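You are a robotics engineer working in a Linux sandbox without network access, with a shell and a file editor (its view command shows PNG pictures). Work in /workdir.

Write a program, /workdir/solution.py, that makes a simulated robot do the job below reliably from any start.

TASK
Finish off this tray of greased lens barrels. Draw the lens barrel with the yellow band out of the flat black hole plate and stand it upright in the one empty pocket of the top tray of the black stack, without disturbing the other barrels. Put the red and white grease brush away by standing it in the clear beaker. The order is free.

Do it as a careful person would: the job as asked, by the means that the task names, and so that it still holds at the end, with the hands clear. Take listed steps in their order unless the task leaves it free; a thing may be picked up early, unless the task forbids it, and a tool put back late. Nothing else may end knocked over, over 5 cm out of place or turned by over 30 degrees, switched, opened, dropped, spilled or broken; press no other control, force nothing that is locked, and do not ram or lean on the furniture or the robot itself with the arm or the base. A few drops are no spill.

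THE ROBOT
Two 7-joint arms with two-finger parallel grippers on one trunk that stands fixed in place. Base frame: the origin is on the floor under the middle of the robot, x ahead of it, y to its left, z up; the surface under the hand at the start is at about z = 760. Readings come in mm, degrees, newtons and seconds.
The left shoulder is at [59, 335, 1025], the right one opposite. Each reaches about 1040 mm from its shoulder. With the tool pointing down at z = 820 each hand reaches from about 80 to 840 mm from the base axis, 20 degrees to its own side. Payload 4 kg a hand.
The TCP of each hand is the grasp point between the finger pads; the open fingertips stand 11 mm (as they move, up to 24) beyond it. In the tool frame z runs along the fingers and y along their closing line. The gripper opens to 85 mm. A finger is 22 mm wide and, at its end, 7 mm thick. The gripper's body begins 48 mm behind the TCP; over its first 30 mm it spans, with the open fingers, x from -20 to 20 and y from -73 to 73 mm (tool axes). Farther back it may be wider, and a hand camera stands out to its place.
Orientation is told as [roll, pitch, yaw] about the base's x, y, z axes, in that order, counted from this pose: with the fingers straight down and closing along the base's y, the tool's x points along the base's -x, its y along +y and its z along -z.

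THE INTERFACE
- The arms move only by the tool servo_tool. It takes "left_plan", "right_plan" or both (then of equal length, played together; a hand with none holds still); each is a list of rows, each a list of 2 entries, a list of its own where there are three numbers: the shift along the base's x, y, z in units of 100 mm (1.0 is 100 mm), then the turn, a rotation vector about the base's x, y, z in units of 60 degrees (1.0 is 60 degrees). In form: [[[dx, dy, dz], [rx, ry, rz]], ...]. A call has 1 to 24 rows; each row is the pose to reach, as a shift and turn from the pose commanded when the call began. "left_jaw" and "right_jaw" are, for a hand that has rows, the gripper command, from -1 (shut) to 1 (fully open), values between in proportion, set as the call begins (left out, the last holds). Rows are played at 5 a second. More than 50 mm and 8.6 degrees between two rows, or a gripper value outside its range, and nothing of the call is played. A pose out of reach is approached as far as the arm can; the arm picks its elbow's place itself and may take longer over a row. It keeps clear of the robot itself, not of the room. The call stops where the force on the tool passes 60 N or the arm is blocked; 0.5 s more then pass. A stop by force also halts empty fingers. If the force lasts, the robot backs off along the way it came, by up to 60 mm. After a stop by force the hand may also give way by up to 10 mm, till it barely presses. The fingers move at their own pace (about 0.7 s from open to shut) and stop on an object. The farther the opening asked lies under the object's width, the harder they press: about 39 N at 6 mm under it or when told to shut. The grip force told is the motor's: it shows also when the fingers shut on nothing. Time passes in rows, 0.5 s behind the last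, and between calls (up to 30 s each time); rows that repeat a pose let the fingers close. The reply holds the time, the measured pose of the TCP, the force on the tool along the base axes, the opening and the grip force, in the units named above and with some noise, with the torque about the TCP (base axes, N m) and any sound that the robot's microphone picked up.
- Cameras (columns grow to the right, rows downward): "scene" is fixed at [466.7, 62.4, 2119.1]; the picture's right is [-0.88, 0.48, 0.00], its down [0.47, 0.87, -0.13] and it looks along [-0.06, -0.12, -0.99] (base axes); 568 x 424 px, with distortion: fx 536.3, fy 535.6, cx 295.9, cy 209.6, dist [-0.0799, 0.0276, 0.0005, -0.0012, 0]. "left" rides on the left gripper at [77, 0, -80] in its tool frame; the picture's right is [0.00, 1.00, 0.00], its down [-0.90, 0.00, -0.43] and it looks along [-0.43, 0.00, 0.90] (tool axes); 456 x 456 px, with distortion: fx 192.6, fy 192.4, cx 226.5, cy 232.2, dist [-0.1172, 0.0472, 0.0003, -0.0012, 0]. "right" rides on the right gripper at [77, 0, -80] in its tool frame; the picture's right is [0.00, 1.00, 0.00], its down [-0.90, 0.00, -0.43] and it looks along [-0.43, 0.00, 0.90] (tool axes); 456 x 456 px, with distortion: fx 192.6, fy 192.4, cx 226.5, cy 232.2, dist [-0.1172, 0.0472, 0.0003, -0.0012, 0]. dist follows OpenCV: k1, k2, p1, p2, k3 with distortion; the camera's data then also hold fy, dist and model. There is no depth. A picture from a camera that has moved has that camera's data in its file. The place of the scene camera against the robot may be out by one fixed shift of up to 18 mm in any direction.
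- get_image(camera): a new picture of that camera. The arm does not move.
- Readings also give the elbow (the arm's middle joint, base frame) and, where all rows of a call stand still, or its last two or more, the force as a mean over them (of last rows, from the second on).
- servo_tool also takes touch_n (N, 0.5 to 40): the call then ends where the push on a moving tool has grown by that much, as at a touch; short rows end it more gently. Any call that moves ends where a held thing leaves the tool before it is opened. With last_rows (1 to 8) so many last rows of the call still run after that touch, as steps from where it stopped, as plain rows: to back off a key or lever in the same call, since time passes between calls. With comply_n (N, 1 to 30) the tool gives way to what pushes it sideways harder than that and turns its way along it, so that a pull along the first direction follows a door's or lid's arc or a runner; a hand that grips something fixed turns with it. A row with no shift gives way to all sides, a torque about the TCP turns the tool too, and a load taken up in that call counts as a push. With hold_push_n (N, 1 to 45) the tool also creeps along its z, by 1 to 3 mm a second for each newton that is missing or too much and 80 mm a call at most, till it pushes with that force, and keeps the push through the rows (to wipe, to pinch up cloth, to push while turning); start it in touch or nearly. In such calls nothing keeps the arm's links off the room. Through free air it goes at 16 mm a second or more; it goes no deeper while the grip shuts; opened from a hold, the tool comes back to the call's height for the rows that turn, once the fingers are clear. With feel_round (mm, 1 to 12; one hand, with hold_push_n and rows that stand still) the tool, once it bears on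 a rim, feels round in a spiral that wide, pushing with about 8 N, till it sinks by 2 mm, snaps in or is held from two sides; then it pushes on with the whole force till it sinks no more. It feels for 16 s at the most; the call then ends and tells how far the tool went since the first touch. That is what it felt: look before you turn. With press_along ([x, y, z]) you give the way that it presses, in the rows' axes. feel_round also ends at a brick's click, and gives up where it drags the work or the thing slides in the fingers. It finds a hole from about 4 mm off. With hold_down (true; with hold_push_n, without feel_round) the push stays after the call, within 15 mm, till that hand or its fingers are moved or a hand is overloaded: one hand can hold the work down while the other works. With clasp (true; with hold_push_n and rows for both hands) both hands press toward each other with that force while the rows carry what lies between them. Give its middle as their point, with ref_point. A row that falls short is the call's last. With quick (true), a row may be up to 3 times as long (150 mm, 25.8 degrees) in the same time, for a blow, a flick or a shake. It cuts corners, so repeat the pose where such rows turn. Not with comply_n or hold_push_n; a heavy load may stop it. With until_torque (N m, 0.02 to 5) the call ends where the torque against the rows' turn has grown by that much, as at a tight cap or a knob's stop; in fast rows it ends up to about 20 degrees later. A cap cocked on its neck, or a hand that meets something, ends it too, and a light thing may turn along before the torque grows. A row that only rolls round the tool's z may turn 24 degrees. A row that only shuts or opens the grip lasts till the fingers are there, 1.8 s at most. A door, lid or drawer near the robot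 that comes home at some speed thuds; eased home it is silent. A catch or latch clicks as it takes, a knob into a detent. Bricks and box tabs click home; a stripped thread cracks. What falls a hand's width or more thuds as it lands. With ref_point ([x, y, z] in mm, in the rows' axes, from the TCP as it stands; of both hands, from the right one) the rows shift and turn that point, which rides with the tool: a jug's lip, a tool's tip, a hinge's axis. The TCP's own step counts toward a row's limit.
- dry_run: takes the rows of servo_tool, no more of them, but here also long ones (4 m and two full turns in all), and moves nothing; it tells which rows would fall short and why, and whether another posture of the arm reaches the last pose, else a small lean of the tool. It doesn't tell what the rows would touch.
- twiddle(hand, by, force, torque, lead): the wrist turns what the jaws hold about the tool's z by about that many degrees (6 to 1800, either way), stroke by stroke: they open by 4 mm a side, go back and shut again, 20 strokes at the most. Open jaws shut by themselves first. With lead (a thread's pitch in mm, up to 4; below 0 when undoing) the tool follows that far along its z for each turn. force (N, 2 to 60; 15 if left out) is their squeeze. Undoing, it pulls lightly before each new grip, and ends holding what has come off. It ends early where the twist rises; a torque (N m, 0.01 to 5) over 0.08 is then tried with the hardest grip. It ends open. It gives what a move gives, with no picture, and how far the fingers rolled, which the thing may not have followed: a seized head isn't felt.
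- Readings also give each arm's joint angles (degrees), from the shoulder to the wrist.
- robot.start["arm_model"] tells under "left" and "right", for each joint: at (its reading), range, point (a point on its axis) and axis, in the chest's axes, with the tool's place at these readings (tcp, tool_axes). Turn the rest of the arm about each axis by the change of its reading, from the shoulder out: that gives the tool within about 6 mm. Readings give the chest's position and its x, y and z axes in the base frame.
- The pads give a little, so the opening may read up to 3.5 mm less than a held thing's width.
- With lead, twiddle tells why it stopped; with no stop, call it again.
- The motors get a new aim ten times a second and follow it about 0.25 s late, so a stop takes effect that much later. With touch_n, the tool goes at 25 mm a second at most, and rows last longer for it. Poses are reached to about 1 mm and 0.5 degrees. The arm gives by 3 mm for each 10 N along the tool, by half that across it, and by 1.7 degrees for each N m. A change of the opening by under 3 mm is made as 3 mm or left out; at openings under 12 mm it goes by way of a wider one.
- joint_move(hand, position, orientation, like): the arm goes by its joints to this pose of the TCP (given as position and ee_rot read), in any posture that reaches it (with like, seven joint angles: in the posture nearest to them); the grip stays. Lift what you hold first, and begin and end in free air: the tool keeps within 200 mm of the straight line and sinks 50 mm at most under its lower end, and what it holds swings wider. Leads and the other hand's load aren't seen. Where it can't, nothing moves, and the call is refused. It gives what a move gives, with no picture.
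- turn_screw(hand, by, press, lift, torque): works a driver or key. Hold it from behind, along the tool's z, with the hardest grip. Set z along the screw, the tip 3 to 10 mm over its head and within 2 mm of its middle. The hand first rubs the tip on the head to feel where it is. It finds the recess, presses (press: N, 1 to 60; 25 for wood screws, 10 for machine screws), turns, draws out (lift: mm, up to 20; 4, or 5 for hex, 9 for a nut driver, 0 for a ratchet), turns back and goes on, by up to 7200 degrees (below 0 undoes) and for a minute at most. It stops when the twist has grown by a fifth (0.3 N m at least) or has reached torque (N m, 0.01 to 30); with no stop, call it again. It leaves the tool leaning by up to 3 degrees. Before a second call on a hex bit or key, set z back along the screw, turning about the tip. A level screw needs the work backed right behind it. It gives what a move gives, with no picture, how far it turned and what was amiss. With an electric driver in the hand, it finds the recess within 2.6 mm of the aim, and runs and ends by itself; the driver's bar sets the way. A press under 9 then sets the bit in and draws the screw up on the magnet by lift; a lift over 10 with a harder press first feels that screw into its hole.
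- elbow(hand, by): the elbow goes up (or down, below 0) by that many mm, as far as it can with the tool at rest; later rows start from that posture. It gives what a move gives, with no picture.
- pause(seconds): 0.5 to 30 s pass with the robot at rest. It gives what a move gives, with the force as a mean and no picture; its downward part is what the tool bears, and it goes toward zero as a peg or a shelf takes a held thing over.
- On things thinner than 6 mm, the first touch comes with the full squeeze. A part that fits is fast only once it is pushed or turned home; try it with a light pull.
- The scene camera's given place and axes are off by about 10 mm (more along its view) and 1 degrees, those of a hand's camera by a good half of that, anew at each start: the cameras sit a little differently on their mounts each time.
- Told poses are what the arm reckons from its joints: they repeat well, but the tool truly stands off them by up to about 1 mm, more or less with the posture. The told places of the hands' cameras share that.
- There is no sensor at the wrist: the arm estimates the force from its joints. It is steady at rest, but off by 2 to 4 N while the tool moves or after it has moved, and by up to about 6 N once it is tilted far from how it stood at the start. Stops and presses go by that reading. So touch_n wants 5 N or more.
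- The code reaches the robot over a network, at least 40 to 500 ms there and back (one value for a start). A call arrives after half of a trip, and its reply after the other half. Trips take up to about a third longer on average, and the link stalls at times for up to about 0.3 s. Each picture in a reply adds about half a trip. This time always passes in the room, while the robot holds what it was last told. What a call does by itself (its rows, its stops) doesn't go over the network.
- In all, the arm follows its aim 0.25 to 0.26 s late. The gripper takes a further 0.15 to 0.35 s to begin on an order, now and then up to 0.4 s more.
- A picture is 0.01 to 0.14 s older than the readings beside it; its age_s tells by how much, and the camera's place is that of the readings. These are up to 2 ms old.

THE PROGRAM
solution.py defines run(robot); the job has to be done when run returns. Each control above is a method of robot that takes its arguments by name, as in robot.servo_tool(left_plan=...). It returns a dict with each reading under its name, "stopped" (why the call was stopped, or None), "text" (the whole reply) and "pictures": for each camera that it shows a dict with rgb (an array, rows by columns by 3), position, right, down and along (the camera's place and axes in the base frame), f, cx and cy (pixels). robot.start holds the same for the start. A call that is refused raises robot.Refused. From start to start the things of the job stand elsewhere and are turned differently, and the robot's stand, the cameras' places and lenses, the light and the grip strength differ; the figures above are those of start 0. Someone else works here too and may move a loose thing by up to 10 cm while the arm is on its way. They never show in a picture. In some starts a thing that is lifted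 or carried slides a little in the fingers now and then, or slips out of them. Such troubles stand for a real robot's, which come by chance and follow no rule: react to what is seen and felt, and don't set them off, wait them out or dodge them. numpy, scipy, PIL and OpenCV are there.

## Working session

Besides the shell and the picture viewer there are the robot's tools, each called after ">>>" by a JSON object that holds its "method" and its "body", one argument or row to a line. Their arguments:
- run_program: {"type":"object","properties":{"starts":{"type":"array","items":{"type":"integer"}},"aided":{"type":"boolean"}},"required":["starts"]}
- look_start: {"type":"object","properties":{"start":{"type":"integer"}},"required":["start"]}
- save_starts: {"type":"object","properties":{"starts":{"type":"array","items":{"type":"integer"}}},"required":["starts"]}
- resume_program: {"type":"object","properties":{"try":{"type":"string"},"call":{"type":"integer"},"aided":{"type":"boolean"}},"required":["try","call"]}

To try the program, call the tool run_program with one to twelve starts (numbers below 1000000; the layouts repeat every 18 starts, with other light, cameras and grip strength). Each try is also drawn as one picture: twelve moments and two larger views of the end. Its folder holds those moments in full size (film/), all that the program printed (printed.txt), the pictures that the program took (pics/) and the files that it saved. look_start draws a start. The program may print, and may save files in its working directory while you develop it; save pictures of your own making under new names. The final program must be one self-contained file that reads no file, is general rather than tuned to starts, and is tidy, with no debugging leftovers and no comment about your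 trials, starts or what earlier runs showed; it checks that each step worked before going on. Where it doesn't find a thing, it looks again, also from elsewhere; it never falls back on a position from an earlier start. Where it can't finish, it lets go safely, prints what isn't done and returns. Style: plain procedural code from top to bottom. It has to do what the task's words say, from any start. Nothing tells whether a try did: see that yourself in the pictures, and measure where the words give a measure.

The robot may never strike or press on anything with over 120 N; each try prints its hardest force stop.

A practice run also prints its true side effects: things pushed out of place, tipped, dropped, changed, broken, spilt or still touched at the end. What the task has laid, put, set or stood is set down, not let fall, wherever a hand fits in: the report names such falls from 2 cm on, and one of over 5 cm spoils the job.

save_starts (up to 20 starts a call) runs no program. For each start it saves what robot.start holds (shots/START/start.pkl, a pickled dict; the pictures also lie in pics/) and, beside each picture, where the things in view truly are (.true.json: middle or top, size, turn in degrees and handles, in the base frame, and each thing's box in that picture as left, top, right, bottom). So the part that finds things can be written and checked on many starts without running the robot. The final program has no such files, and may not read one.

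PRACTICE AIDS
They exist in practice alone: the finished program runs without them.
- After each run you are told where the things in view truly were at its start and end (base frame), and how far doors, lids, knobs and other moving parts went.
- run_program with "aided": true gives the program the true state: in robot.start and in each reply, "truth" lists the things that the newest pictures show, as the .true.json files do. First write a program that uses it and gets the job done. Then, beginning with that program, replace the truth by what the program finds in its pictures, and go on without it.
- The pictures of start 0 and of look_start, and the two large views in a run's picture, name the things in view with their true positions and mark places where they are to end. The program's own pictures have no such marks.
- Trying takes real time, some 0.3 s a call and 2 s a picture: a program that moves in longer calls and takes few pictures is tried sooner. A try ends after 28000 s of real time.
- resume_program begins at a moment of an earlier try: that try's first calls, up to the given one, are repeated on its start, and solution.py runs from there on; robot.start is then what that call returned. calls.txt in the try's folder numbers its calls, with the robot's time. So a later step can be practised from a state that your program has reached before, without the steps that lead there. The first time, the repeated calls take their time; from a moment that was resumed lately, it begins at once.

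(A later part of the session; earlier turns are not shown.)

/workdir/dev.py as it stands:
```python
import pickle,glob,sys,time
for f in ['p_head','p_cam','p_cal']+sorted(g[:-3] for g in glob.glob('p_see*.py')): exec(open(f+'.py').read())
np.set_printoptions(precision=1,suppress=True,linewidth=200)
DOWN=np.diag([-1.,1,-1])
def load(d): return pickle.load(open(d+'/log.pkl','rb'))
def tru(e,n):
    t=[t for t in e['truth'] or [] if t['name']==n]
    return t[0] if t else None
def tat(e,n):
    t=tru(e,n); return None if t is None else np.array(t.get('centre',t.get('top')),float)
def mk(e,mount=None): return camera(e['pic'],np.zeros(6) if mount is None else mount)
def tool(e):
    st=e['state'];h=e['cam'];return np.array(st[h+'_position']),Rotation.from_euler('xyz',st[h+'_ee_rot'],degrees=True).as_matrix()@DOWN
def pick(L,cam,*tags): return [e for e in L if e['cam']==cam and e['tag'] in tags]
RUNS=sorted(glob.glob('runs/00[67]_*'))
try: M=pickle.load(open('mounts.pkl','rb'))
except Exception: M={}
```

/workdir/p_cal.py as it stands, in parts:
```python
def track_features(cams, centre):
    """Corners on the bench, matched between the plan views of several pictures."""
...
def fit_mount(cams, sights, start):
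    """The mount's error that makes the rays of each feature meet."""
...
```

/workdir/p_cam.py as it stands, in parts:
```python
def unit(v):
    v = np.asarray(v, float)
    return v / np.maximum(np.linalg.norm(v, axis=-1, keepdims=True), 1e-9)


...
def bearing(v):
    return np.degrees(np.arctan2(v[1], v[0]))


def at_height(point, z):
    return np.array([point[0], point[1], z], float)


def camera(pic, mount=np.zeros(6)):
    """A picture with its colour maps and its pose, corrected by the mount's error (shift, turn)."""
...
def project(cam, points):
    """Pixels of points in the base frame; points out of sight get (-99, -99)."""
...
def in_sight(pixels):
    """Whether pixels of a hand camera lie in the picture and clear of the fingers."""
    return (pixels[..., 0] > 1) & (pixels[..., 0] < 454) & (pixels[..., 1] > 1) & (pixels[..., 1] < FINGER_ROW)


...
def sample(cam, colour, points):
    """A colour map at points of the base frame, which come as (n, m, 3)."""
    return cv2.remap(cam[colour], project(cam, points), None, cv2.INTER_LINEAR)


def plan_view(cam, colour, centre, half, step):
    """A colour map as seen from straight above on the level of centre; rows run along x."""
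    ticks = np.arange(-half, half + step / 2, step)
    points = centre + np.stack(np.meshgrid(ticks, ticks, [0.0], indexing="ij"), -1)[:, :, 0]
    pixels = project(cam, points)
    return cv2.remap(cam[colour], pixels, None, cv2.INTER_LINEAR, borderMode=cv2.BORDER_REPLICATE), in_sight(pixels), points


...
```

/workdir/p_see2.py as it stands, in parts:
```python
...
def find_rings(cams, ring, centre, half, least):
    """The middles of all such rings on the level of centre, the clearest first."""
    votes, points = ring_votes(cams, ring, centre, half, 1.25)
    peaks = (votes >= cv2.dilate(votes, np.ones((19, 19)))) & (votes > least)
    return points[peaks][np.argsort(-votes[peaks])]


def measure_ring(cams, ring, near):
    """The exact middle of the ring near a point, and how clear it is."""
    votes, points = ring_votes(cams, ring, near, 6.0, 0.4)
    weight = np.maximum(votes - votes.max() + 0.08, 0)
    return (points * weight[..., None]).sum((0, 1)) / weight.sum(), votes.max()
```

```bash
cd /workdir && ls runs | head -80; ls start0/pics; cat sheet.py lsheet.py; cat t_cal.py; cat aid4.py; python3 -c "
import pickle
s=pickle.load(open('shots/1/start.pkl','rb'))
print(s.keys()); print(s['text']); print({k:(v if k!='rgb' else v.shape) for k,v in s['pictures']['left'].items()}); print(s['arm_model'])"; ls shots/1 shots/1/pics
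```

```text
002_start21
003_start1
004_start1
005_start1
005_start8
006_start12
006_start14
006_start15
006_start2
006_start5
006_start7
007_start100
007_start1009
007_start201
007_start302
007_start403
007_start504
007_start605
007_start706
007_start807
007_start908
008_start201
008_start403
008_start706
008_start908
009_start1
000_left.json
000_left.png
000_right.json
000_right.png
000_scene.json
000_scene.png
import pickle,cv2,numpy as np,sys,glob
# usage: sheet.py rundir out scale cols idx...
d,out,sc,cols=sys.argv[1],sys.argv[2],float(sys.argv[3]),int(sys.argv[4])
fs=sorted(glob.glob(d+'/pics/*.png'))
idx=[int(i) for i in sys.argv[5:]] or range(len(fs))
ims=[]
for i in idx:
    im=cv2.imread(fs[i]); im=cv2.resize(im,None,fx=sc,fy=sc,interpolation=cv2.INTER_CUBIC if sc>1 else cv2.INTER_AREA)
    cv2.putText(im,f'{i}:'+fs[i].split('/')[-1][:-4],(5,20),0,0.6,(0,255,0),2); ims.append(im)
h=max(i.shape[0] for i in ims);w=max(i.shape[1] for i in ims)
ims=[cv2.copyMakeBorder(i,0,h-i.shape[0],0,w-i.shape[1],0) for i in ims]
while len(ims)%cols: ims.append(np.zeros_like(ims[0]))
cv2.imwrite(out,np.vstack([np.hstack(ims[i:i+cols]) for i in range(0,len(ims),cols)]))
print(len(fs))
import pickle,cv2,numpy as np,sys,glob
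# usage: lsheet.py out scale cols cam:tag[,cam:tag] rundirs...
out,sc,cols,tags=sys.argv[1],float(sys.argv[2]),int(sys.argv[3]),sys.argv[4].split(',')
ims=[]
for d in sys.argv[5:]:
  for i,e in enumerate(pickle.load(open(d+'/log.pkl','rb'))):
    if e['cam']+':'+e['tag'] in tags or str(i) in tags:
        im=cv2.resize(e['pic']['rgb'][:,:,::-1].copy(),None,fx=sc,fy=sc,interpolation=cv2.INTER_CUBIC if sc>1 else cv2.INTER_AREA)
        cv2.putText(im,f"{d.split('start')[-1]}/{i}:{e['tag']}",(5,15),0,0.5,(0,255,0),1); ims.append(im)
h=max(i.shape[0] for i in ims);w=max(i.shape[1] for i in ims)
ims=[cv2.copyMakeBorder(i,0,h-i.shape[0],0,w-i.shape[1],0) for i in ims]
while len(ims)%cols: ims.append(np.zeros_like(ims[0]))
cv2.imwrite(out,np.vstack([np.hstack(ims[i:i+cols]) for i in range(0,len(ims),cols)]))
exec(open('dev.py').read())
M={}
for d in RUNS:
    L=load(d)
    for h,n,tags in [('left','sample lens barrel',['cal']),('left','sample lens barrel',['cal','tray','pocket','over950']),('right','grease brush',['cal']),('right','grease brush',['cal','over920','beaker'])]:
        es=[e for e in L if e['cam']==h and e['tag'] in tags][:8]
        c=tat(es[0],n)+[20,0,0]
        t=time.time()
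        cams=[mk(e) for e in es]
        s=track_features(cams,c)
        m,good,pts,offs=fit_mount(cams,s,np.zeros(6))
        t1=time.time()-t
        cams2=[mk(e,m) for e in es]
        s2=track_features(cams2,c)
        m2,good2,pts2,offs=fit_mount(cams,s2,m)
        M[d,h]=m2
        print(d[9:],h,len(s),good2,m[:3],m2[:3],(m2[3:]*10).round(),'z',np.percentile(pts2[:,2],50).round(1),'off %.1f t %.1f'%(np.abs(offs).max(),t1))
pickle.dump(M,open('mounts.pkl','wb'))
def dry(robot, hand, goals):
    p0, R0 = pose(hand)
    rows = [[list((np.array(g[:3]) - p0) / 100), list(Rot.from_matrix(ori(g[3], g[4]) @ R0.T).as_rotvec(degrees=True) / 60)] for g in goals]
    t = time.time()
    r = robot.dry_run(**{hand + '_plan': rows})
    return r, time.time() - t
def run(robot):
    S['r'] = robot.start
    move(robot, 'right', [380, -340, 1100])
    r, t = dry(robot, 'left', [[450, 100, 960, 30, 0], [450, 100, 820, 30, 0]]); print({k: str(v)[:300] for k, v in r.items() if k != 'truth'}, t)
    r, t = dry(robot, 'left', [[450, 100, 960, -60, 0], [450, 100, 820, -120, 0]]); print(r['text'], r.get('stopped'), t)
    r, t = dry(robot, 'left', [[950, 100, 960, 30, 0], [450, 100, 820, 30, 0]]); print(r['text'], r.get('stopped'), t)
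    for x, y in [(330, 60), (480, 100)]:
        for p in (-40, 0, 62):
            s = ''
            for yaw in range(-30, 331, 30):
                g = [[x, y, 960, a, 0] for a in np.linspace(0, yaw, 5)[1:]] + [[x, y, 960, yaw, p], [x, y, 805, yaw, p]]
                r, t = dry(robot, 'left', g); log(x, y, p, yaw, r['text'])
                s += ' %d%s' % (yaw, '-' if 'short' in r['text'] else '+')
            print(x, y, p, s, round(t, 2))
dict_keys(['stopped', 'text', 'time_s', 'left_position', 'left_ee_rot', 'left_wrist_force', 'left_ft_torque', 'left_finger_gap', 'left_grasp_force', 'left_joint angles', 'left_elbow', 'right_position', 'right_ee_rot', 'right_wrist_force', 'right_ft_torque', 'right_finger_gap', 'right_grasp_force', 'right_joint angles', 'right_elbow', 'chest position', 'chest axes', 'pictures', 'arm_model'])
time_s: 0.0
left_position: [425.7, 174.2, 1080.7]
left_ee_rot: [0.0, 0.0, -0.1]
left_wrist_force: [0.0, 0.0, 0.0]
left_ft_torque: [0.0, 0.0, 0.0]
left_finger_gap: 85.3
left_grasp_force: 0.1
left_joint angles: [-0.8, 14.3, -31.0, 85.8, 7.4, 82.0, 149.6]
left_elbow: [161.2, 338.2, 1432.9]
right_position: [409.8, -207.0, 1106.4]
right_ee_rot: [0.1, 0.1, 0.0]
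right_wrist_force: [0.0, 0.0, 0.0]
right_ft_torque: [0.0, 0.0, 0.0]
right_finger_gap: 85.3
right_grasp_force: 0.0
right_joint angles: [-31.1, 18.8, -69.4, 85.3, 17.4, 88.0, 142.2]
right_elbow: [165.9, -405.0, 1424.9]
chest position: [-0.1, 0.0, 1024.7]
chest axes: [[1.0, -0.0002, 0.0], [0.0002, 1.0, 0.0], [0.0, 0.0, 1.0]]
{'position': array([ 349.1,  174. , 1160.9]), 'right': array([ 7.e-04,  1.e+00, -5.e-04]), 'down': array([ 9.033e-01, -4.000e-04,  4.291e-01]), 'along': array([ 4.291e-01, -7.000e-04, -9.033e-01]), 'f': 192.6, 'cx': 226.5, 'cy': 232.2, 'fy': 192.4, 'dist': array([-0.1172,  0.0472,  0.0003, -0.0012,  0.    ]), 'model': 'radial', 'age_s': 0.023, 'rgb': (456, 456, 3)}
{'left': {'at': [-0.81, 14.3, -30.99, 85.8, 7.36, 81.97, 149.63], 'range': [[-175.0, 175.0], [-126.0, 126.0], [-175.0, 175.0], [2.0, 145.0], [-175.0, 175.0], [-117.0, 117.0], [-175.0, 175.0]], 'point': [[60.0, 330.0, -128.4], [59.9, 335.4, 0.0], [111.8, 342.5, 203.9], [160.7, 337.7, 408.5], [335.5, 227.7, 380.1], [425.8, 174.4, 365.3], [425.6, 174.3, 197.8]], 'axis': [[0.0, 0.0, -1.0], [-0.0141, 0.9999, 0.0], [0.247, 0.0035, 0.969], [0.4868, 0.8642, -0.1272], [0.8537, -0.5015, -0.1403], [0.5065, 0.8623, -0.0003], [-0.0007, 0.0001, -1.0]], 'slides': [False, False, False, False, False, False, False], 'tcp': [425.5, 174.3, 55.8], 'tool_axes': [[-1.0, 0.001, 0.0007], [0.001, 1.0, 0.0001], [-0.0007, 0.0001, -1.0]]}, 'right': {'at': [-31.05, 18.81, -69.37, 85.27, 17.44, 88.05, 142.16], 'range': [[-175.0, 175.0], [-126.0, 126.0], [-175.0, 175.0], [2.0, 145.0], [-175.0, 175.0], [-117.0, 117.0], [-175.0, 175.0]], 'point': [[60.0, -330.0, -128.4], [57.2, -334.6, 0.0], [112.0, -375.1, 199.1], [166.5, -405.2, 400.2], [327.2, -272.4, 394.8], [410.6, -207.3, 391.1], [410.1, -206.9, 223.6]], 'axis': [[0.0,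 0.0, 1.0], [0.5158, 0.8567, 0.0], [-0.2762, 0.1663, -0.9466], [-0.5772, 0.7588, 0.3017], [-0.7886, -0.6139, 0.0351], [-0.6142, 0.7892, 0.0023], [0.0022, -0.0012, 1.0]], 'slides': [False, False, False, False, False, False, False], 'tcp': [409.8, -206.8, 81.6], 'tool_axes': [[-1.0, -0.001, 0.0022], [-0.001, 1.0, 0.0012], [-0.0022, 0.0012, -1.0]]}}
shots/1:
pics
start.pkl

shots/1/pics:
000_left.json
000_left.png
000_left.true.json
000_right.json
000_right.png
000_right.true.json
000_scene.json
000_scene.png
000_scene.true.json
```

View /workdir/start0/pics/000_scene.png

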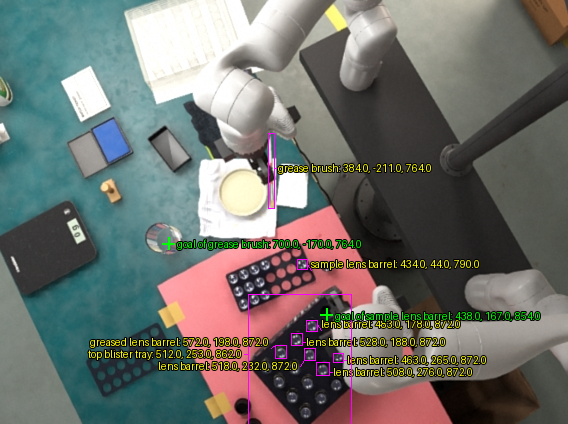

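View /workdir/start0/pics/000_left.png

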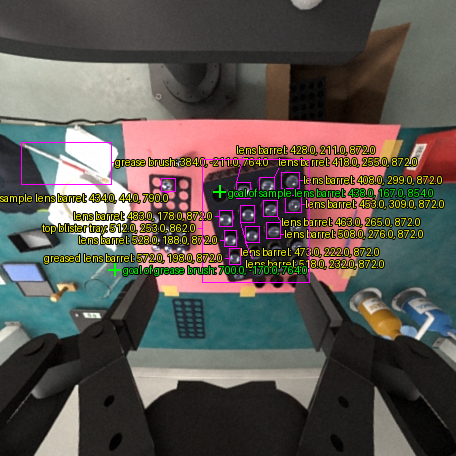

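```bash
cd /workdir && cat t_hand.py; cat t_ring2.py; cat runs/008_start908/printed.txt | head -40; ls runs/008_start908; cat aid3.py
```

```text
exec(open('dev.py').read())
B='sample lens barrel'
for d in RUNS:
    L=load(d); s=''; ref=None
    for e in pick(L,'left','gripped','lifted','held','heldpocket','abovepocket','seated'):
        if e['state']['left_finger_gap']<20: continue
        cam=mk(e,M[d,'left']); p,R=tool(e)
        def sc(q):
            ax=np.column_stack([np.sin(np.radians(q[:,3])),0*q[:,3],-np.cos(np.radians(q[:,3]))])
            return barrel_score([cam],p+(q[:,:3]-12*ax)@R.T,ax@R.T)
        q,v=best_fit(sc,[0,0,15,0],[2,1,2,5],rounds=12)
        if e['tag']=='gripped': ref=q; s+=f'ref{q} '; continue
        t=tru(e,B)
        s+=f"{q-ref}"+(f"T{t['tilt']}{R.T@(tat(e,B)-p)}" if t and t['tilt']>1 else '')
    print(d[9:].ljust(9),s.replace('  ',' '))
exec(open('dev.py').read())
def rv(cams, colour, radius, sigma, faint, order, centre, half, step, sign=1):
    edge=int(np.ceil(radius/step))+2
    t=np.arange(-edge,edge+1)*step; X,Y=np.meshgrid(t,t,indexing='ij'); ang=np.arctan2(Y,X)
    ring=np.maximum(1-np.abs(np.hypot(X,Y)-radius)/step,0); ring/=ring.sum()
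    votes=count=0
    for cam in cams:
        flat,seen,points=plan_view(cam,colour,centre,(int(half/step)+edge)*step,step)
        flat=cv2.GaussianBlur(flat,(0,0),sigma/step)
        gx,gy=np.gradient(flat,step)
        if order==1: a,b=-sign*gx,-sign*gy; noise=faint
        else:
            (xx,xy),yy=np.gradient(gx,step),np.gradient(gy,step,axis=1)
            a,b=(xx-yy)*(xx+yy>0),2*xy*(xx+yy>0); noise=faint+KG*np.hypot(gx,gy)
        size=seen/(np.hypot(a,b)+noise)
        votes=votes+cv2.filter2D(a*size,-1,ring*np.cos(order*ang))+cv2.filter2D(b*size,-1,ring*np.sin(order*ang))
        count=count+cv2.filter2D(seen*1.0,-1,ring)
    return (votes/np.maximum(count,0.85*min(len(cams),2)))[edge:-edge,edge:-edge],points[edge:-edge,edge:-edge]
D=[]
for d in RUNS:
    L=load(d)
    be=at_height([tat(e,'beaker') for e in L if tat(e,'beaker') is not None][0],854)
    K=[tat(e,'front right pocket') for e in L if tat(e,'front right pocket') is not None][0]
    e=pick(L,'left','tray')[0]
    T=np.array([t['centre'] for t in e['truth'] if t['name'].endswith('lens barrel') and t['centre'][2]>860])
    S=pickle.load(open(d+'/start.pkl','rb'))
    D.append((be,[mk(e,M[d,'right']) for e in pick(L,'right','beaker')]+[mk(pick(L,'left','leftbeaker')[0],M[d,'left'])] if pick(L,'left','leftbeaker') else None,K,T,mk(e,M[d,'left']),mk(pick(L,'left','pocket')[0],M[d,'left'])))
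np.set_printoptions(precision=2)
for sigma,faint,KG,rad,z in [(1.2,.004,0,34.5,854),(1.2,.004,.3,34.5,854),(1.2,.002,.3,34.5,854),(1.6,.002,.3,34.5,854),(0.9,.004,.3,34.5,854),(1.2,.002,.3,35,854),(1.2,.002,.3,34,854),(1.2,.002,.6,34.5,854)]:
    r=[]
    for be,cams,*_ in D:
        if cams is None: continue
        row=[]
        for cs in ([cams[0]],[cams[1]],[cams[2]],cams[:2]):
            votes,points=rv(cs,'light',rad,sigma,faint,2,at_height(be,z),250,1.25)
            near=np.linalg.norm(points-be,axis=2)<12
            row+=[votes[near].max(),votes[~near].max()]
        r.append(row)
    r=np.array(r); print(sigma,faint,KG,rad,'min true',r[:,::2].min(0),'mean',r[:,::2].mean(0),'max false',r[:,1::2].max(0),'margin',(r[:,::2]-r[:,1::2]).min(0))
for col,sigma,faint,rad in [('glass',1,.03,10.7),('glass',1,.03,11.5),('glass',1,.03,12.3),('light',1,.03,10.7),('light',1,.03,11.5),('light',1.5,.03,11.5),('light',1.5,.03,12.5),('glass',1.5,.02,11.5)]:
    r=[]
    for be,_,K,T,c1,c2 in D:
        votes,points=rv([c1],col,rad,sigma,faint,1,at_height(K+[60,70,0],889),220,1.25)
        peaks=(votes>=cv2.dilate(votes,np.ones((15,15))))
        vs=np.sort(votes[peaks])[::-1]; r.append([vs[0],vs[9],vs[18],vs[19],vs[22]])
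    print(col,sigma,faint,rad,np.mean(r,0),np.min(r,0),np.max(r,0))
out=[]
for be,_,K,T,c1,c2 in D[::2]:
    c1['rgb']=c1['pic']['rgb']; im,_,_=plan_view(c1,'rgb',at_height(K+[60,70,0],889),170,0.8)
    out.append((255*(im/255.)**0.6).astype(np.uint8)[:,:,::-1])
cv2.imwrite('v/a.png',np.vstack([np.hstack(out[:4]),np.hstack(out[4:])]))
left t10.9 [  0.  -0.  26.   0. -90.] t13.4 LOST [464.  43. 788.] 105 end 13.4
right t32.0 [-17.   0.  21.   0.  65.] t44.5 [-17.  -1.  24.   2.  65.] t45.8 LOST [ 431. -219.  764.] 0 end 45.8
right t56.9 [-17.   0.  21.   0.  61.] t86.3 [-17.  -0.  23.   2.  61.] t90.8 [-17.   0.  26.   7.  61.] t92.2 [-17.  -0.  28.   9.  61.] t93.7 [-17.  -0.  29.  11.  61.] end 93.7
calls.txt
film
film.png
log.pkl
log.txt
pics
printed.txt
solution.py
def shuffle(robot, hand, name, home, n, amp):
    out = []
    last = None
    for i in range(n):
        r = move(robot, hand, home + [amp * (i % 2), 0, 0], step=20)
        p, R = pose(hand); t = truth(name); o = R.T @ (at(name) - p)
        if r['stopped']:
            out.append(f"t{r['time_s']} LOST {at(name)} {t['tilt']}"); break
        cur = np.r_[o, t['tilt'], t['yaw']]
        if last is None or np.abs(cur - last).max() > 1.7:
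            out.append(f"t{r['time_s']} {cur.round()}"); last = cur
    print(hand, ' '.join(out), 'end', r['time_s'])
    return not r['stopped']
def run(robot):
    S['r'] = robot.start
    take(robot.start)
    B = 'sample lens barrel'
    move(robot, 'right', [380, -340, 1100])
    b = at(B)
    move(robot, 'left', [b[0], b[1], 900], ori(0), gap=40)
    for k in range(3):
        b = at(B)
        move(robot, 'left', [b[0], b[1], 860], gap=40)
        move(robot, 'left', [b[0], b[1], 816])
        move(robot, 'left', pose('left')[0], gap=15, hold=5)
        r = move(robot, 'left', [b[0], b[1], 835], step=4)
        if r['stopped']: print('lost at lift', r['time_s']); continue
        if shuffle(robot, 'left', B, np.array([b[0], b[1], 830]), 25, 30):
            move(robot, 'left', [b[0], b[1], 830]); move(robot, 'left', [b[0], b[1], 816], step=3, touch_n=6)
            move(robot, 'left', pose('left')[0], gap=40, hold=4); break
        if truth(B)['tilt'] > 10: break
    move(robot, 'left', pose('left')[0] + [0, 0, 150]); move(robot, 'left', [380, 340, 1100])
    B = 'grease brush'
    for k in range(3):
        t = truth(B); yaw = t['yaw']; g = at(B) + 17 * np.array([np.cos(np.radians(yaw)), np.sin(np.radians(yaw)), 0])
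        move(robot, 'right', [g[0], g[1], 920], ori(yaw - 180), gap=22)
        move(robot, 'right', [g[0], g[1], 805])
        move(robot, 'right', [g[0], g[1], 778], step=2, touch_n=6)
        move(robot, 'right', pose('right')[0] + [0, 0, 0.5])
        move(robot, 'right', pose('right')[0], gap=0, hold=5)
        if shuffle(robot, 'right', B, np.array([g[0], g[1], 850]), 25, -60): break
    snap(robot, 'right')
```

```bash
cd /workdir && python3 -c "
import json
t=json.load(open('shots/1/pics/000_scene.true.json'))
t=t if isinstance(t,list) else t.get('things',t)
for x in t: print({k:v for k,v in x.items() if k not in ('box',)})
" | cut -c1-220 | head -70; head -c 1500 runs/007_start908/calls.txt
```

```text
{'name': 'sample lens barrel', 'centre': [484.0, 44.0, 790.0], 'size': [24.0, 24.0, 36.0], 'yaw': -90.0, 'tilt': 0, 'foot_top_z': [772.0, 808.0]}
{'name': 'front right pocket', 'top': [488.0, 167.0, 854.0], 'size': [28.0, 28.0], 'yaw': -77.0}
{'name': 'grease brush', 'centre': [434.0, -211.0, 764.0], 'size': [210.0, 9.0, 8.0], 'yaw': 65.0, 'tilt': 0, 'foot_top_z': [760.0, 769.0]}
{'name': 'beaker', 'top': [750.0, -170.0, 764.0], 'size': [47.0, 47.0], 'yaw': -90.0}
{'name': 'lens barrel', 'centre': [478.0, 211.0, 872.0], 'size': [24.0, 24.0, 36.0], 'yaw': -90.0, 'tilt': 0, 'foot_top_z': [854.0, 890.0]}
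{'name': 'lens barrel', 'centre': [468.0, 255.0, 872.0], 'size': [24.0, 24.0, 36.0], 'yaw': -90.0, 'tilt': 0, 'foot_top_z': [854.0, 890.0]}
{'name': 'lens barrel', 'centre': [533.0, 178.0, 872.0], 'size': [24.0, 24.0, 36.0], 'yaw': -90.0, 'tilt': 0, 'foot_top_z': [854.0, 890.0]}
{'name': 'lens barrel', 'centre': [523.0, 222.0, 872.0], 'size': [24.0, 24.0, 36.0], 'yaw': -90.0, 'tilt': 0, 'foot_top_z': [854.0, 890.0]}
{'name': 'lens barrel', 'centre': [513.0, 265.0, 872.0], 'size': [24.0, 24.0, 36.0], 'yaw': -90.0, 'tilt': 0, 'foot_top_z': [854.0, 890.0]}
{'name': 'lens barrel', 'centre': [458.0, 299.0, 872.0], 'size': [24.0, 24.0, 36.0], 'yaw': -90.0, 'tilt': 0, 'foot_top_z': [854.0, 890.0]}
{'name': 'lens barrel', 'centre': [578.0, 188.0, 872.0], 'size': [24.0, 24.0, 36.0], 'yaw': -90.0, 'tilt': 0, 'foot_top_z': [854.0, 890.0]}
{'name': 'lens barrel', 'centre': [568.0, 232.0, 872.0], 'size': [24.0, 24.0, 36.0], 'yaw': -90.0, 'tilt': 0, 'foot_top_z': [854.0, 890.0]}
{'name': 'lens barrel', 'centre': [503.0, 309.0, 872.0], 'size': [24.0, 24.0, 36.0], 'yaw': -90.0, 'tilt': 0, 'foot_top_z': [854.0, 890.0]}
{'name': 'lens barrel', 'centre': [558.0, 276.0, 872.0], 'size': [24.0, 24.0, 36.0], 'yaw': -90.0, 'tilt': 0, 'foot_top_z': [854.0, 890.0]}
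{'name': 'top blister tray', 'centre': [562.0, 253.0, 862.0], 'size': [198.0, 248.0, 20.0], 'yaw': -77.0, 'tilt': 0, 'foot_top_z': [852.0, 872.0]}
{'name': 'lens barrel', 'centre': [548.0, 320.0, 872.0], 'size': [24.0, 24.0, 36.0], 'yaw': -90.0, 'tilt': 0, 'foot_top_z': [854.0, 890.0]}
1 1.4 s servo_tool
2 3.0 s servo_tool
3 3.1 s get_image
4 5.8 s servo_tool
5 5.9 s get_image
6 8.8 s servo_tool
7 8.9 s get_image
8 11.3 s servo_tool
9 11.4 s get_image
10 14.5 s servo_tool
11 14.6 s get_image
12 16.9 s servo_tool
13 17.0 s get_image
14 18.4 s servo_tool
15 18.5 s get_image
16 20.2 s servo_tool
17 20.3 s get_image
18 21.8 s servo_tool
19 21.9 s get_image
20 22.9 s servo_tool
21 25.1 s servo_tool
22 25.2 s get_image
23 27.6 s servo_tool
24 27.7 s get_image
25 29.6 s servo_tool
26 29.7 s get_image
27 31.3 s servo_tool
28 31.4 s get_image
29 32.8 s servo_tool
30 32.9 s get_image
31 34.0 s servo_tool
32 34.1 s get_image
33 37.2 s servo_tool
34 39.0 s servo_tool
35 39.1 s get_image
36 41.8 s servo_tool
37 41.9 s get_image
38 44.8 s servo_tool
39 44.9 s get_image
40 47.4 s servo_tool
41 47.5 s get_image
42 49.5 s servo_tool
43 49.6 s get_image
44 51.2 s servo_tool
45 51.3 s get_image
46 54.0 s servo_tool
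47 54.1 s get_image
48 55.6 s servo_tool
49 55.7 s get_image
50 56.8 s servo_tool
51 60.6 s servo_tool
52 61.6 s servo_tool
53 61.8 s get_image
54 64.2 s servo_tool
55 64.3 s get_image
56 66.2 s servo_tool
57 66.3 s get_image
58 68.0 s servo_tool
59 68.3 s get_image
60 71.0 s servo_tool
61 71.1 s get_image
62 73.0 s servo_tool
63 73.1 s get_image
64 75.7 s servo_tool
65 78.7 s servo_tool
66 78.8 s get_image
67 80.8 s servo_tool
68 80.9 s get_image
69 81.1 s get_image
70 81.2 s get_image
71 82.4 s servo_tool
72 83.6 s servo_tool
73 85.0 s servo_tool
74 87.5 s servo_
```

```bash
cd /workdir && cat > p_move.py <<'EOF'
# ---------------------------------------------------------------- Moving and looking

# Views as (turn away from the arm's reach, pitch, distance, aim to the side).
NEAR_VIEWS = [(55, -18, 270, 0), (115, 30, 280, 0), (170, -15, 270, 0)]
FAR_VIEWS = [(135, 40, 300, 0), (180, 55, 300, 0), (225, 40, 300, 0)]
CALIBRATION_VIEWS = [(50, 0, 370, 0), (50, 0, 290, 0.4), (50, 0, 290, -0.4), (50, -25, 300, 0),
                     (100, -25, 300, 0), (110, 22, 290, 0), (165, 0, 300, 0.25), (165, -15, 300, -0.25)]
BENCH_SPOTS = [np.array([x, y, MAT]) for x in (450, 760) for y in (-420, -170, 80, 330)]


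def attitude(yaw, pitch, roll=0.0):
    """The tool's axes. The camera is on the side opposite to the yaw; a positive pitch lifts that side."""
    return Rotation.from_euler("xyz", [roll, pitch, yaw], degrees=True).as_matrix() * [-1, 1, -1]


def pose(tcp, yaw, pitch):
    return np.r_[tcp, yaw, pitch, 0.0]


def raised(start, by):
    return start + [0, 0, by, 0, 0, 0]


def raised_to(start, z):
    return raised(start, max(z - start[2], 0))


def note(arm, reply, yaw):
    """Keep a reply's readings of this arm. Its yaw counts on past a half turn, nearest to the given one."""
    roll, pitch, told = reply[arm["hand"] + "_ee_rot"]
    arm["pose"] = np.r_[reply[arm["hand"] + "_position"], yaw + (told - yaw + 180) % 360 - 180, pitch, roll]
    arm["gap"] = reply[arm["hand"] + "_finger_gap"]


def new_arm(robot, hand):
    side = 1 if hand == "left" else -1
    arm = {"robot": robot, "hand": hand, "side": side, "shoulder": SHOULDER * [1, side, 1], "mount": np.zeros(6)}
    note(arm, robot.start, 0)
    return arm


def route(start, poses, step, turn):
    """Poses from start through the given ones, less than step (mm) and turn (degrees) apart."""
    way = [start]
    for goal in poses:
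        change = goal - way[-1]
        count = int(max(np.linalg.norm(change[:3]) / step, np.linalg.norm(change[3:]) / turn)) + 1
        way += list(way[-1] + np.outer(np.arange(1, count + 1) / count, change))
    return way[1:]


def plan(arm, way):
    """The rows for these poses, as the argument that the robot takes."""
    rows, turn = [], np.zeros(3)
    for goal in way:
        short = Rotation.from_matrix(attitude(*goal[3:]) @ attitude(*arm["pose"][3:]).T).as_rotvec(degrees=True)
        turn = min(short, short - 360 * unit(short), key=lambda v: np.linalg.norm(v - turn))
        rows.append([((goal - arm["pose"])[:3] / 100).tolist(), (turn / 60).tolist()])
    return {arm["hand"] + "_plan": rows}


def is_at(arm, goal):
    return np.abs(arm["pose"] - goal).max() < 3


def move(arm, *poses, step=45.0, gap=None, **options):
    """Go through the poses; whether the hand got there without a stop."""
    if gap is not None:
        options[arm["hand"] + "_jaw"] = gap / 42.5 - 1
    while poses:
        way = route(arm["pose"], poses, step, 7.8)
        part, poses = way[:21], way[21:]
        reply = arm["robot"].servo_tool(**plan(arm, part + part[-1:]), **options)
        note(arm, reply, part[-1][3])
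        if reply["stopped"] or not is_at(arm, part[-1]):
            return False
    return True


def set_gap(arm, gap):
    still = [[[0, 0, 0], [0, 0, 0]]]
    reply = arm["robot"].servo_tool(**{arm["hand"] + "_plan": still, arm["hand"] + "_jaw": gap / 42.5 - 1})
    note(arm, reply, arm["pose"][3])


def can_reach(arm, *poses):
    way = route(arm["pose"], poses, 400, 50)
    try:
        return "every row is in reach" in arm["robot"].dry_run(**plan(arm, way))["text"]
    except arm["robot"].Refused:
        return False


def over_the_top(start, goal, height=SAFE_HEIGHT):
    """The way from one pose to another: straight up, across above the things, straight down."""
    way = [raised_to(start, height), raised_to(goal, height), goal]
    return [step for step, before in zip(way, [start] + way) if np.abs(step - before).max() > 0.01] or [goal]


def travel(arm, goal, gap=None):
    return move(arm, *over_the_top(arm["pose"], goal), gap=gap)


def park(arm):
    travel(arm, pose([380, 340 * arm["side"], 1100], 30 * arm["side"], 0))


def look(arm):
    return camera(arm["robot"].get_image(camera=arm["hand"])["pictures"][arm["hand"]], arm["mount"])


def view_pose(arm, spot, turn, pitch, distance, aside):
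    """A pose above the things from which the camera sees the spot clear of the fingers."""
    yaw = bearing(spot - arm["shoulder"]) + arm["side"] * turn
    tcp = spot - attitude(yaw, pitch) @ (CAMERA_PLACE + distance * unit([-0.22, aside, 1]))
    return raised_to(pose(tcp, yaw, pitch), SAFE_HEIGHT)


def look_round(arm, spot, views=None):
    if views is None:
        views = NEAR_VIEWS if np.linalg.norm((spot - arm["shoulder"])[:2]) < 640 else FAR_VIEWS
    poses = [view_pose(arm, spot, *view) for view in views]
    if abs(poses[-1][3] - arm["pose"][3]) < abs(poses[0][3] - arm["pose"][3]):
        poses.reverse()
    cams = []
    for goal in poses:
        travel(arm, goal)
        cams.append(look(arm))
    return cams


def calibrate(arm, spot):
    """Find how the hand's camera sits on its mount; gives the pictures taken for it."""
    cams = look_round(arm, spot, CALIBRATION_VIEWS)
    arm["mount"] = fit_mount(cams, track_features(cams, spot))
    return [camera(cam["pic"], arm["mount"]) for cam in cams]


def search(arm, find, near, cams=None):
    """What find makes of the pictures at hand, else of new ones: round near, then all over the arm's side."""
    spots = sorted((s for s in BENCH_SPOTS if arm["side"] * s[1] > -200), key=lambda s: np.linalg.norm(s - near))
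    for spot in [near] * (2 if cams else 1) + spots:
        cams = cams or look_round(arm, spot)
        found = find(cams)
        if found is not None:
            return found, cams
        cams = None
    return None, None
EOF
python3 - <<'EOF'
exec(open('/workdir/dev.py').read().replace("RUNS=","import os;os.chdir('/workdir');RUNS=")) if False else None
EOF
cat > t_map.py <<'EOF'
exec(open('dev.py').read())
out=[]
for d in RUNS[:16:3]:
    L=load(d); es=pick(L,'left','cal','tray'); cams=[mk(e,M[d,'left']) for e in es]
    b=tat(es[0],'sample lens barrel'); c=at_height(b+[40,80,0],MAT)
    pink=np.zeros((301,301),bool)
    for cam in cams:
        f,seen,pts=plan_view(cam,'red',c,300,2.0); pink|=(f>0.2)&seen
    room=cv2.distanceTransform(np.pad(pink,1).astype(np.uint8),cv2.DIST_L2,5)[1:-1,1:-1]*2
    cams[0]['rgb']=cams[0]['pic']['rgb']; im=plan_view(cams[0],'rgb',c,300,2.0)[0][:,:,::-1].copy()
    im2=np.dstack([np.clip(room*4,0,255)]*3).astype(np.uint8); im2[room>40,0]=0; im2[~pink]=(80,0,0)
    tops=find_rings(cams,LENS,at_height(c,807),300,0.45)
    v=[measure_ring(cams,LENS,t)[1] for t in tops]
    g=[np.median([sample(cam,'glass',t+np.array([[[x,y,0] for x in (-5,0,5) for y in (-5,0,5)]])).mean() for cam in cams if in_sight(project(cam,t))]) for t in tops]
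    print(d,room.max(),' '.join('%.2f/%.2f'%x for x in zip(v,g)))
    for t in tops: cv2.circle(im2,(int((t[1]-c[1]+300)/2),int((t[0]-c[0]+300)/2)),6,(0,0,255),1)
    out.append(np.vstack([im,im2]))
cv2.imwrite('v/a.png',np.hstack(out[:5]))
EOF
python3 t_map.py
```

```text
runs/006_start12 66.36279 0.86/1.00 0.86/1.00 0.69/1.00 0.66/1.00 0.63/1.00 0.62/1.00 0.62/1.00 0.55/1.00
runs/006_start2 68.75659 0.86/1.00 0.86/0.98 0.66/1.00 0.65/0.99 0.65/1.00 0.63/1.00 0.61/0.99 0.51/1.00
runs/007_start100 67.575195 0.89/0.97 0.89/0.95 0.74/0.97 0.71/0.96 0.70/0.96 0.66/0.98 0.65/0.97 0.62/0.99 0.57/0.96
runs/007_start302 70.3938 0.85/1.00 0.85/1.00 0.67/1.00 0.65/1.00 0.62/1.00 0.62/1.00 0.62/1.00 0.53/1.00 0.53/1.00
runs/007_start605 70.7876 0.88/0.99 0.88/0.99 0.69/1.00 0.67/0.99 0.67/1.00 0.64/0.98 0.65/1.00 0.53/1.00 0.49/1.00
runs/007_start908 66.3938 0.89/0.97 0.89/0.95 0.70/0.93 0.68/0.88 0.67/0.96 0.67/0.97 0.66/0.98 0.53/0.97 0.49/0.95
```

View /workdir/v/a.png

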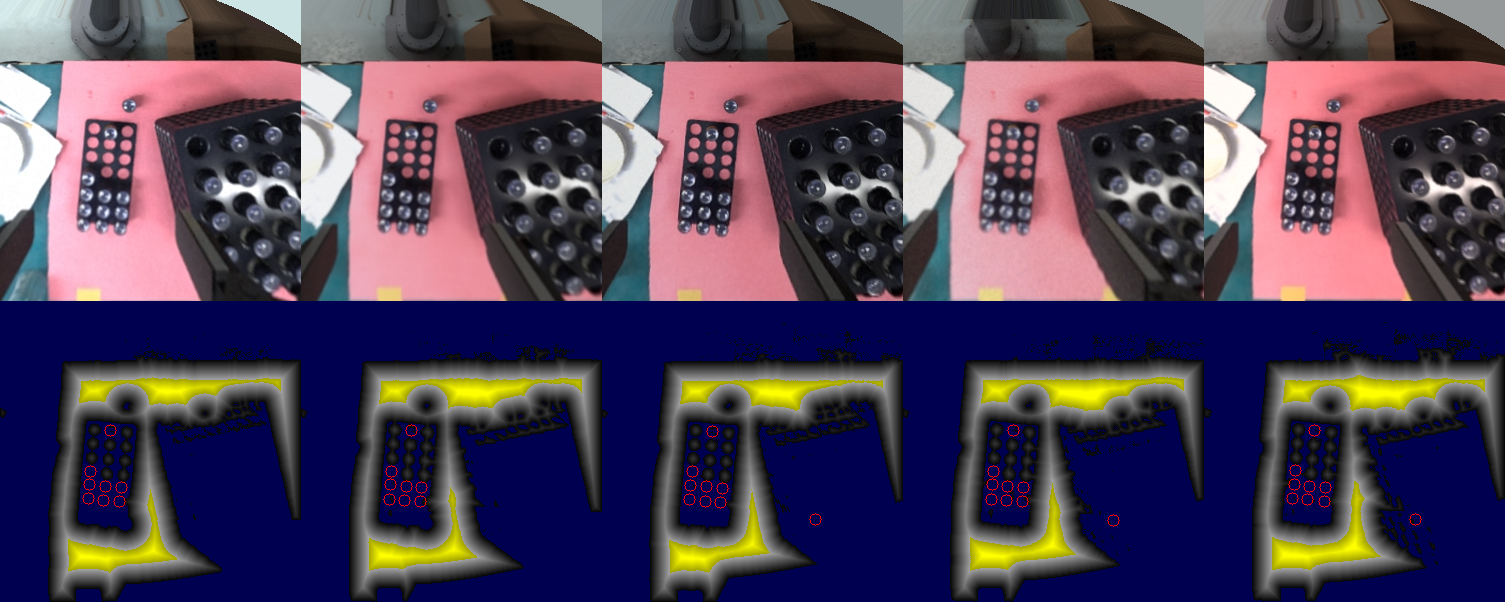

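```bash
cd /workdir && cat > t_map.py <<'EOF'
exec(open('dev.py').read())
out=[]
for spec in [('glass',11.0,'light disc',0.03),('glass',11.8,'light disc',0.03),('glass',11.4,'light disc',0.015)]:
  print(spec)
  for d in RUNS[:16:4]:
    L=load(d); es=pick(L,'left','cal'); cams=[mk(e,M[d,'left']) for e in es][1:4]
    b=tat(es[0],'sample lens barrel'); c=at_height(b+[40,80,0],MAT)
    tops=find_rings(cams,spec,at_height(c,807),300,0.35)
    v=[measure_ring(cams,spec,t)[1] for t in tops]
    print(d,len(tops),' '.join('%.2f'%x for x in v))
    cams[0]['rgb']=cams[0]['pic']['rgb']; im=plan_view(cams[2],'glass',c+[0,0,35],300,2.0)[0]
    im=np.dstack([im*255]*3).astype(np.uint8)
    for t,x in zip(tops,v): cv2.circle(im,(int((t[1]-c[1]+300)/2),int((t[0]-c[0]+300)/2)),6,(0,0,255) if x>0.5 else (0,255,0),1)
    out.append(im)
cv2.imwrite('v/a.png',np.vstack([np.hstack(out[:4]),np.hstack(out[4:8])]))
EOF
python3 t_map.py
```

```text
('glass', 11.0, 'light disc', 0.03)
runs/006_start12 12 0.81 0.79 0.79 0.78 0.77 0.76 0.70 0.69 0.68 0.60 0.59 0.56
runs/006_start5 13 0.84 0.83 0.83 0.83 0.83 0.82 0.82 0.78 0.77 0.76 0.75 0.73 0.37
runs/007_start201 12 0.87 0.87 0.86 0.86 0.85 0.84 0.84 0.83 0.82 0.82 0.79 0.77
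runs/007_start605 12 0.85 0.85 0.84 0.84 0.83 0.82 0.83 0.83 0.81 0.80 0.80 0.79
('glass', 11.8, 'light disc', 0.03)
runs/006_start12 13 0.86 0.85 0.83 0.79 0.78 0.75 0.75 0.76 0.74 0.58 0.57 0.54 0.36
runs/006_start5 12 0.87 0.86 0.84 0.83 0.82 0.81 0.81 0.82 0.79 0.78 0.77 0.75
runs/007_start201 12 0.88 0.88 0.86 0.86 0.85 0.85 0.84 0.81 0.77 0.76 0.74 0.66
runs/007_start605 12 0.87 0.86 0.85 0.86 0.85 0.85 0.84 0.82 0.78 0.77 0.76 0.77
('glass', 11.4, 'light disc', 0.015)
runs/006_start12 17 0.91 0.90 0.89 0.86 0.86 0.86 0.81 0.80 0.79 0.67 0.68 0.64 0.39 0.39 0.37 0.36 0.35
runs/006_start5 14 0.92 0.91 0.91 0.90 0.89 0.90 0.88 0.88 0.87 0.87 0.87 0.83 0.43 0.36
runs/007_start201 12 0.93 0.93 0.92 0.92 0.92 0.91 0.91 0.90 0.88 0.87 0.85 0.79
runs/007_start605 13 0.92 0.92 0.92 0.92 0.91 0.90 0.90 0.89 0.89 0.88 0.87 0.86 0.37
```

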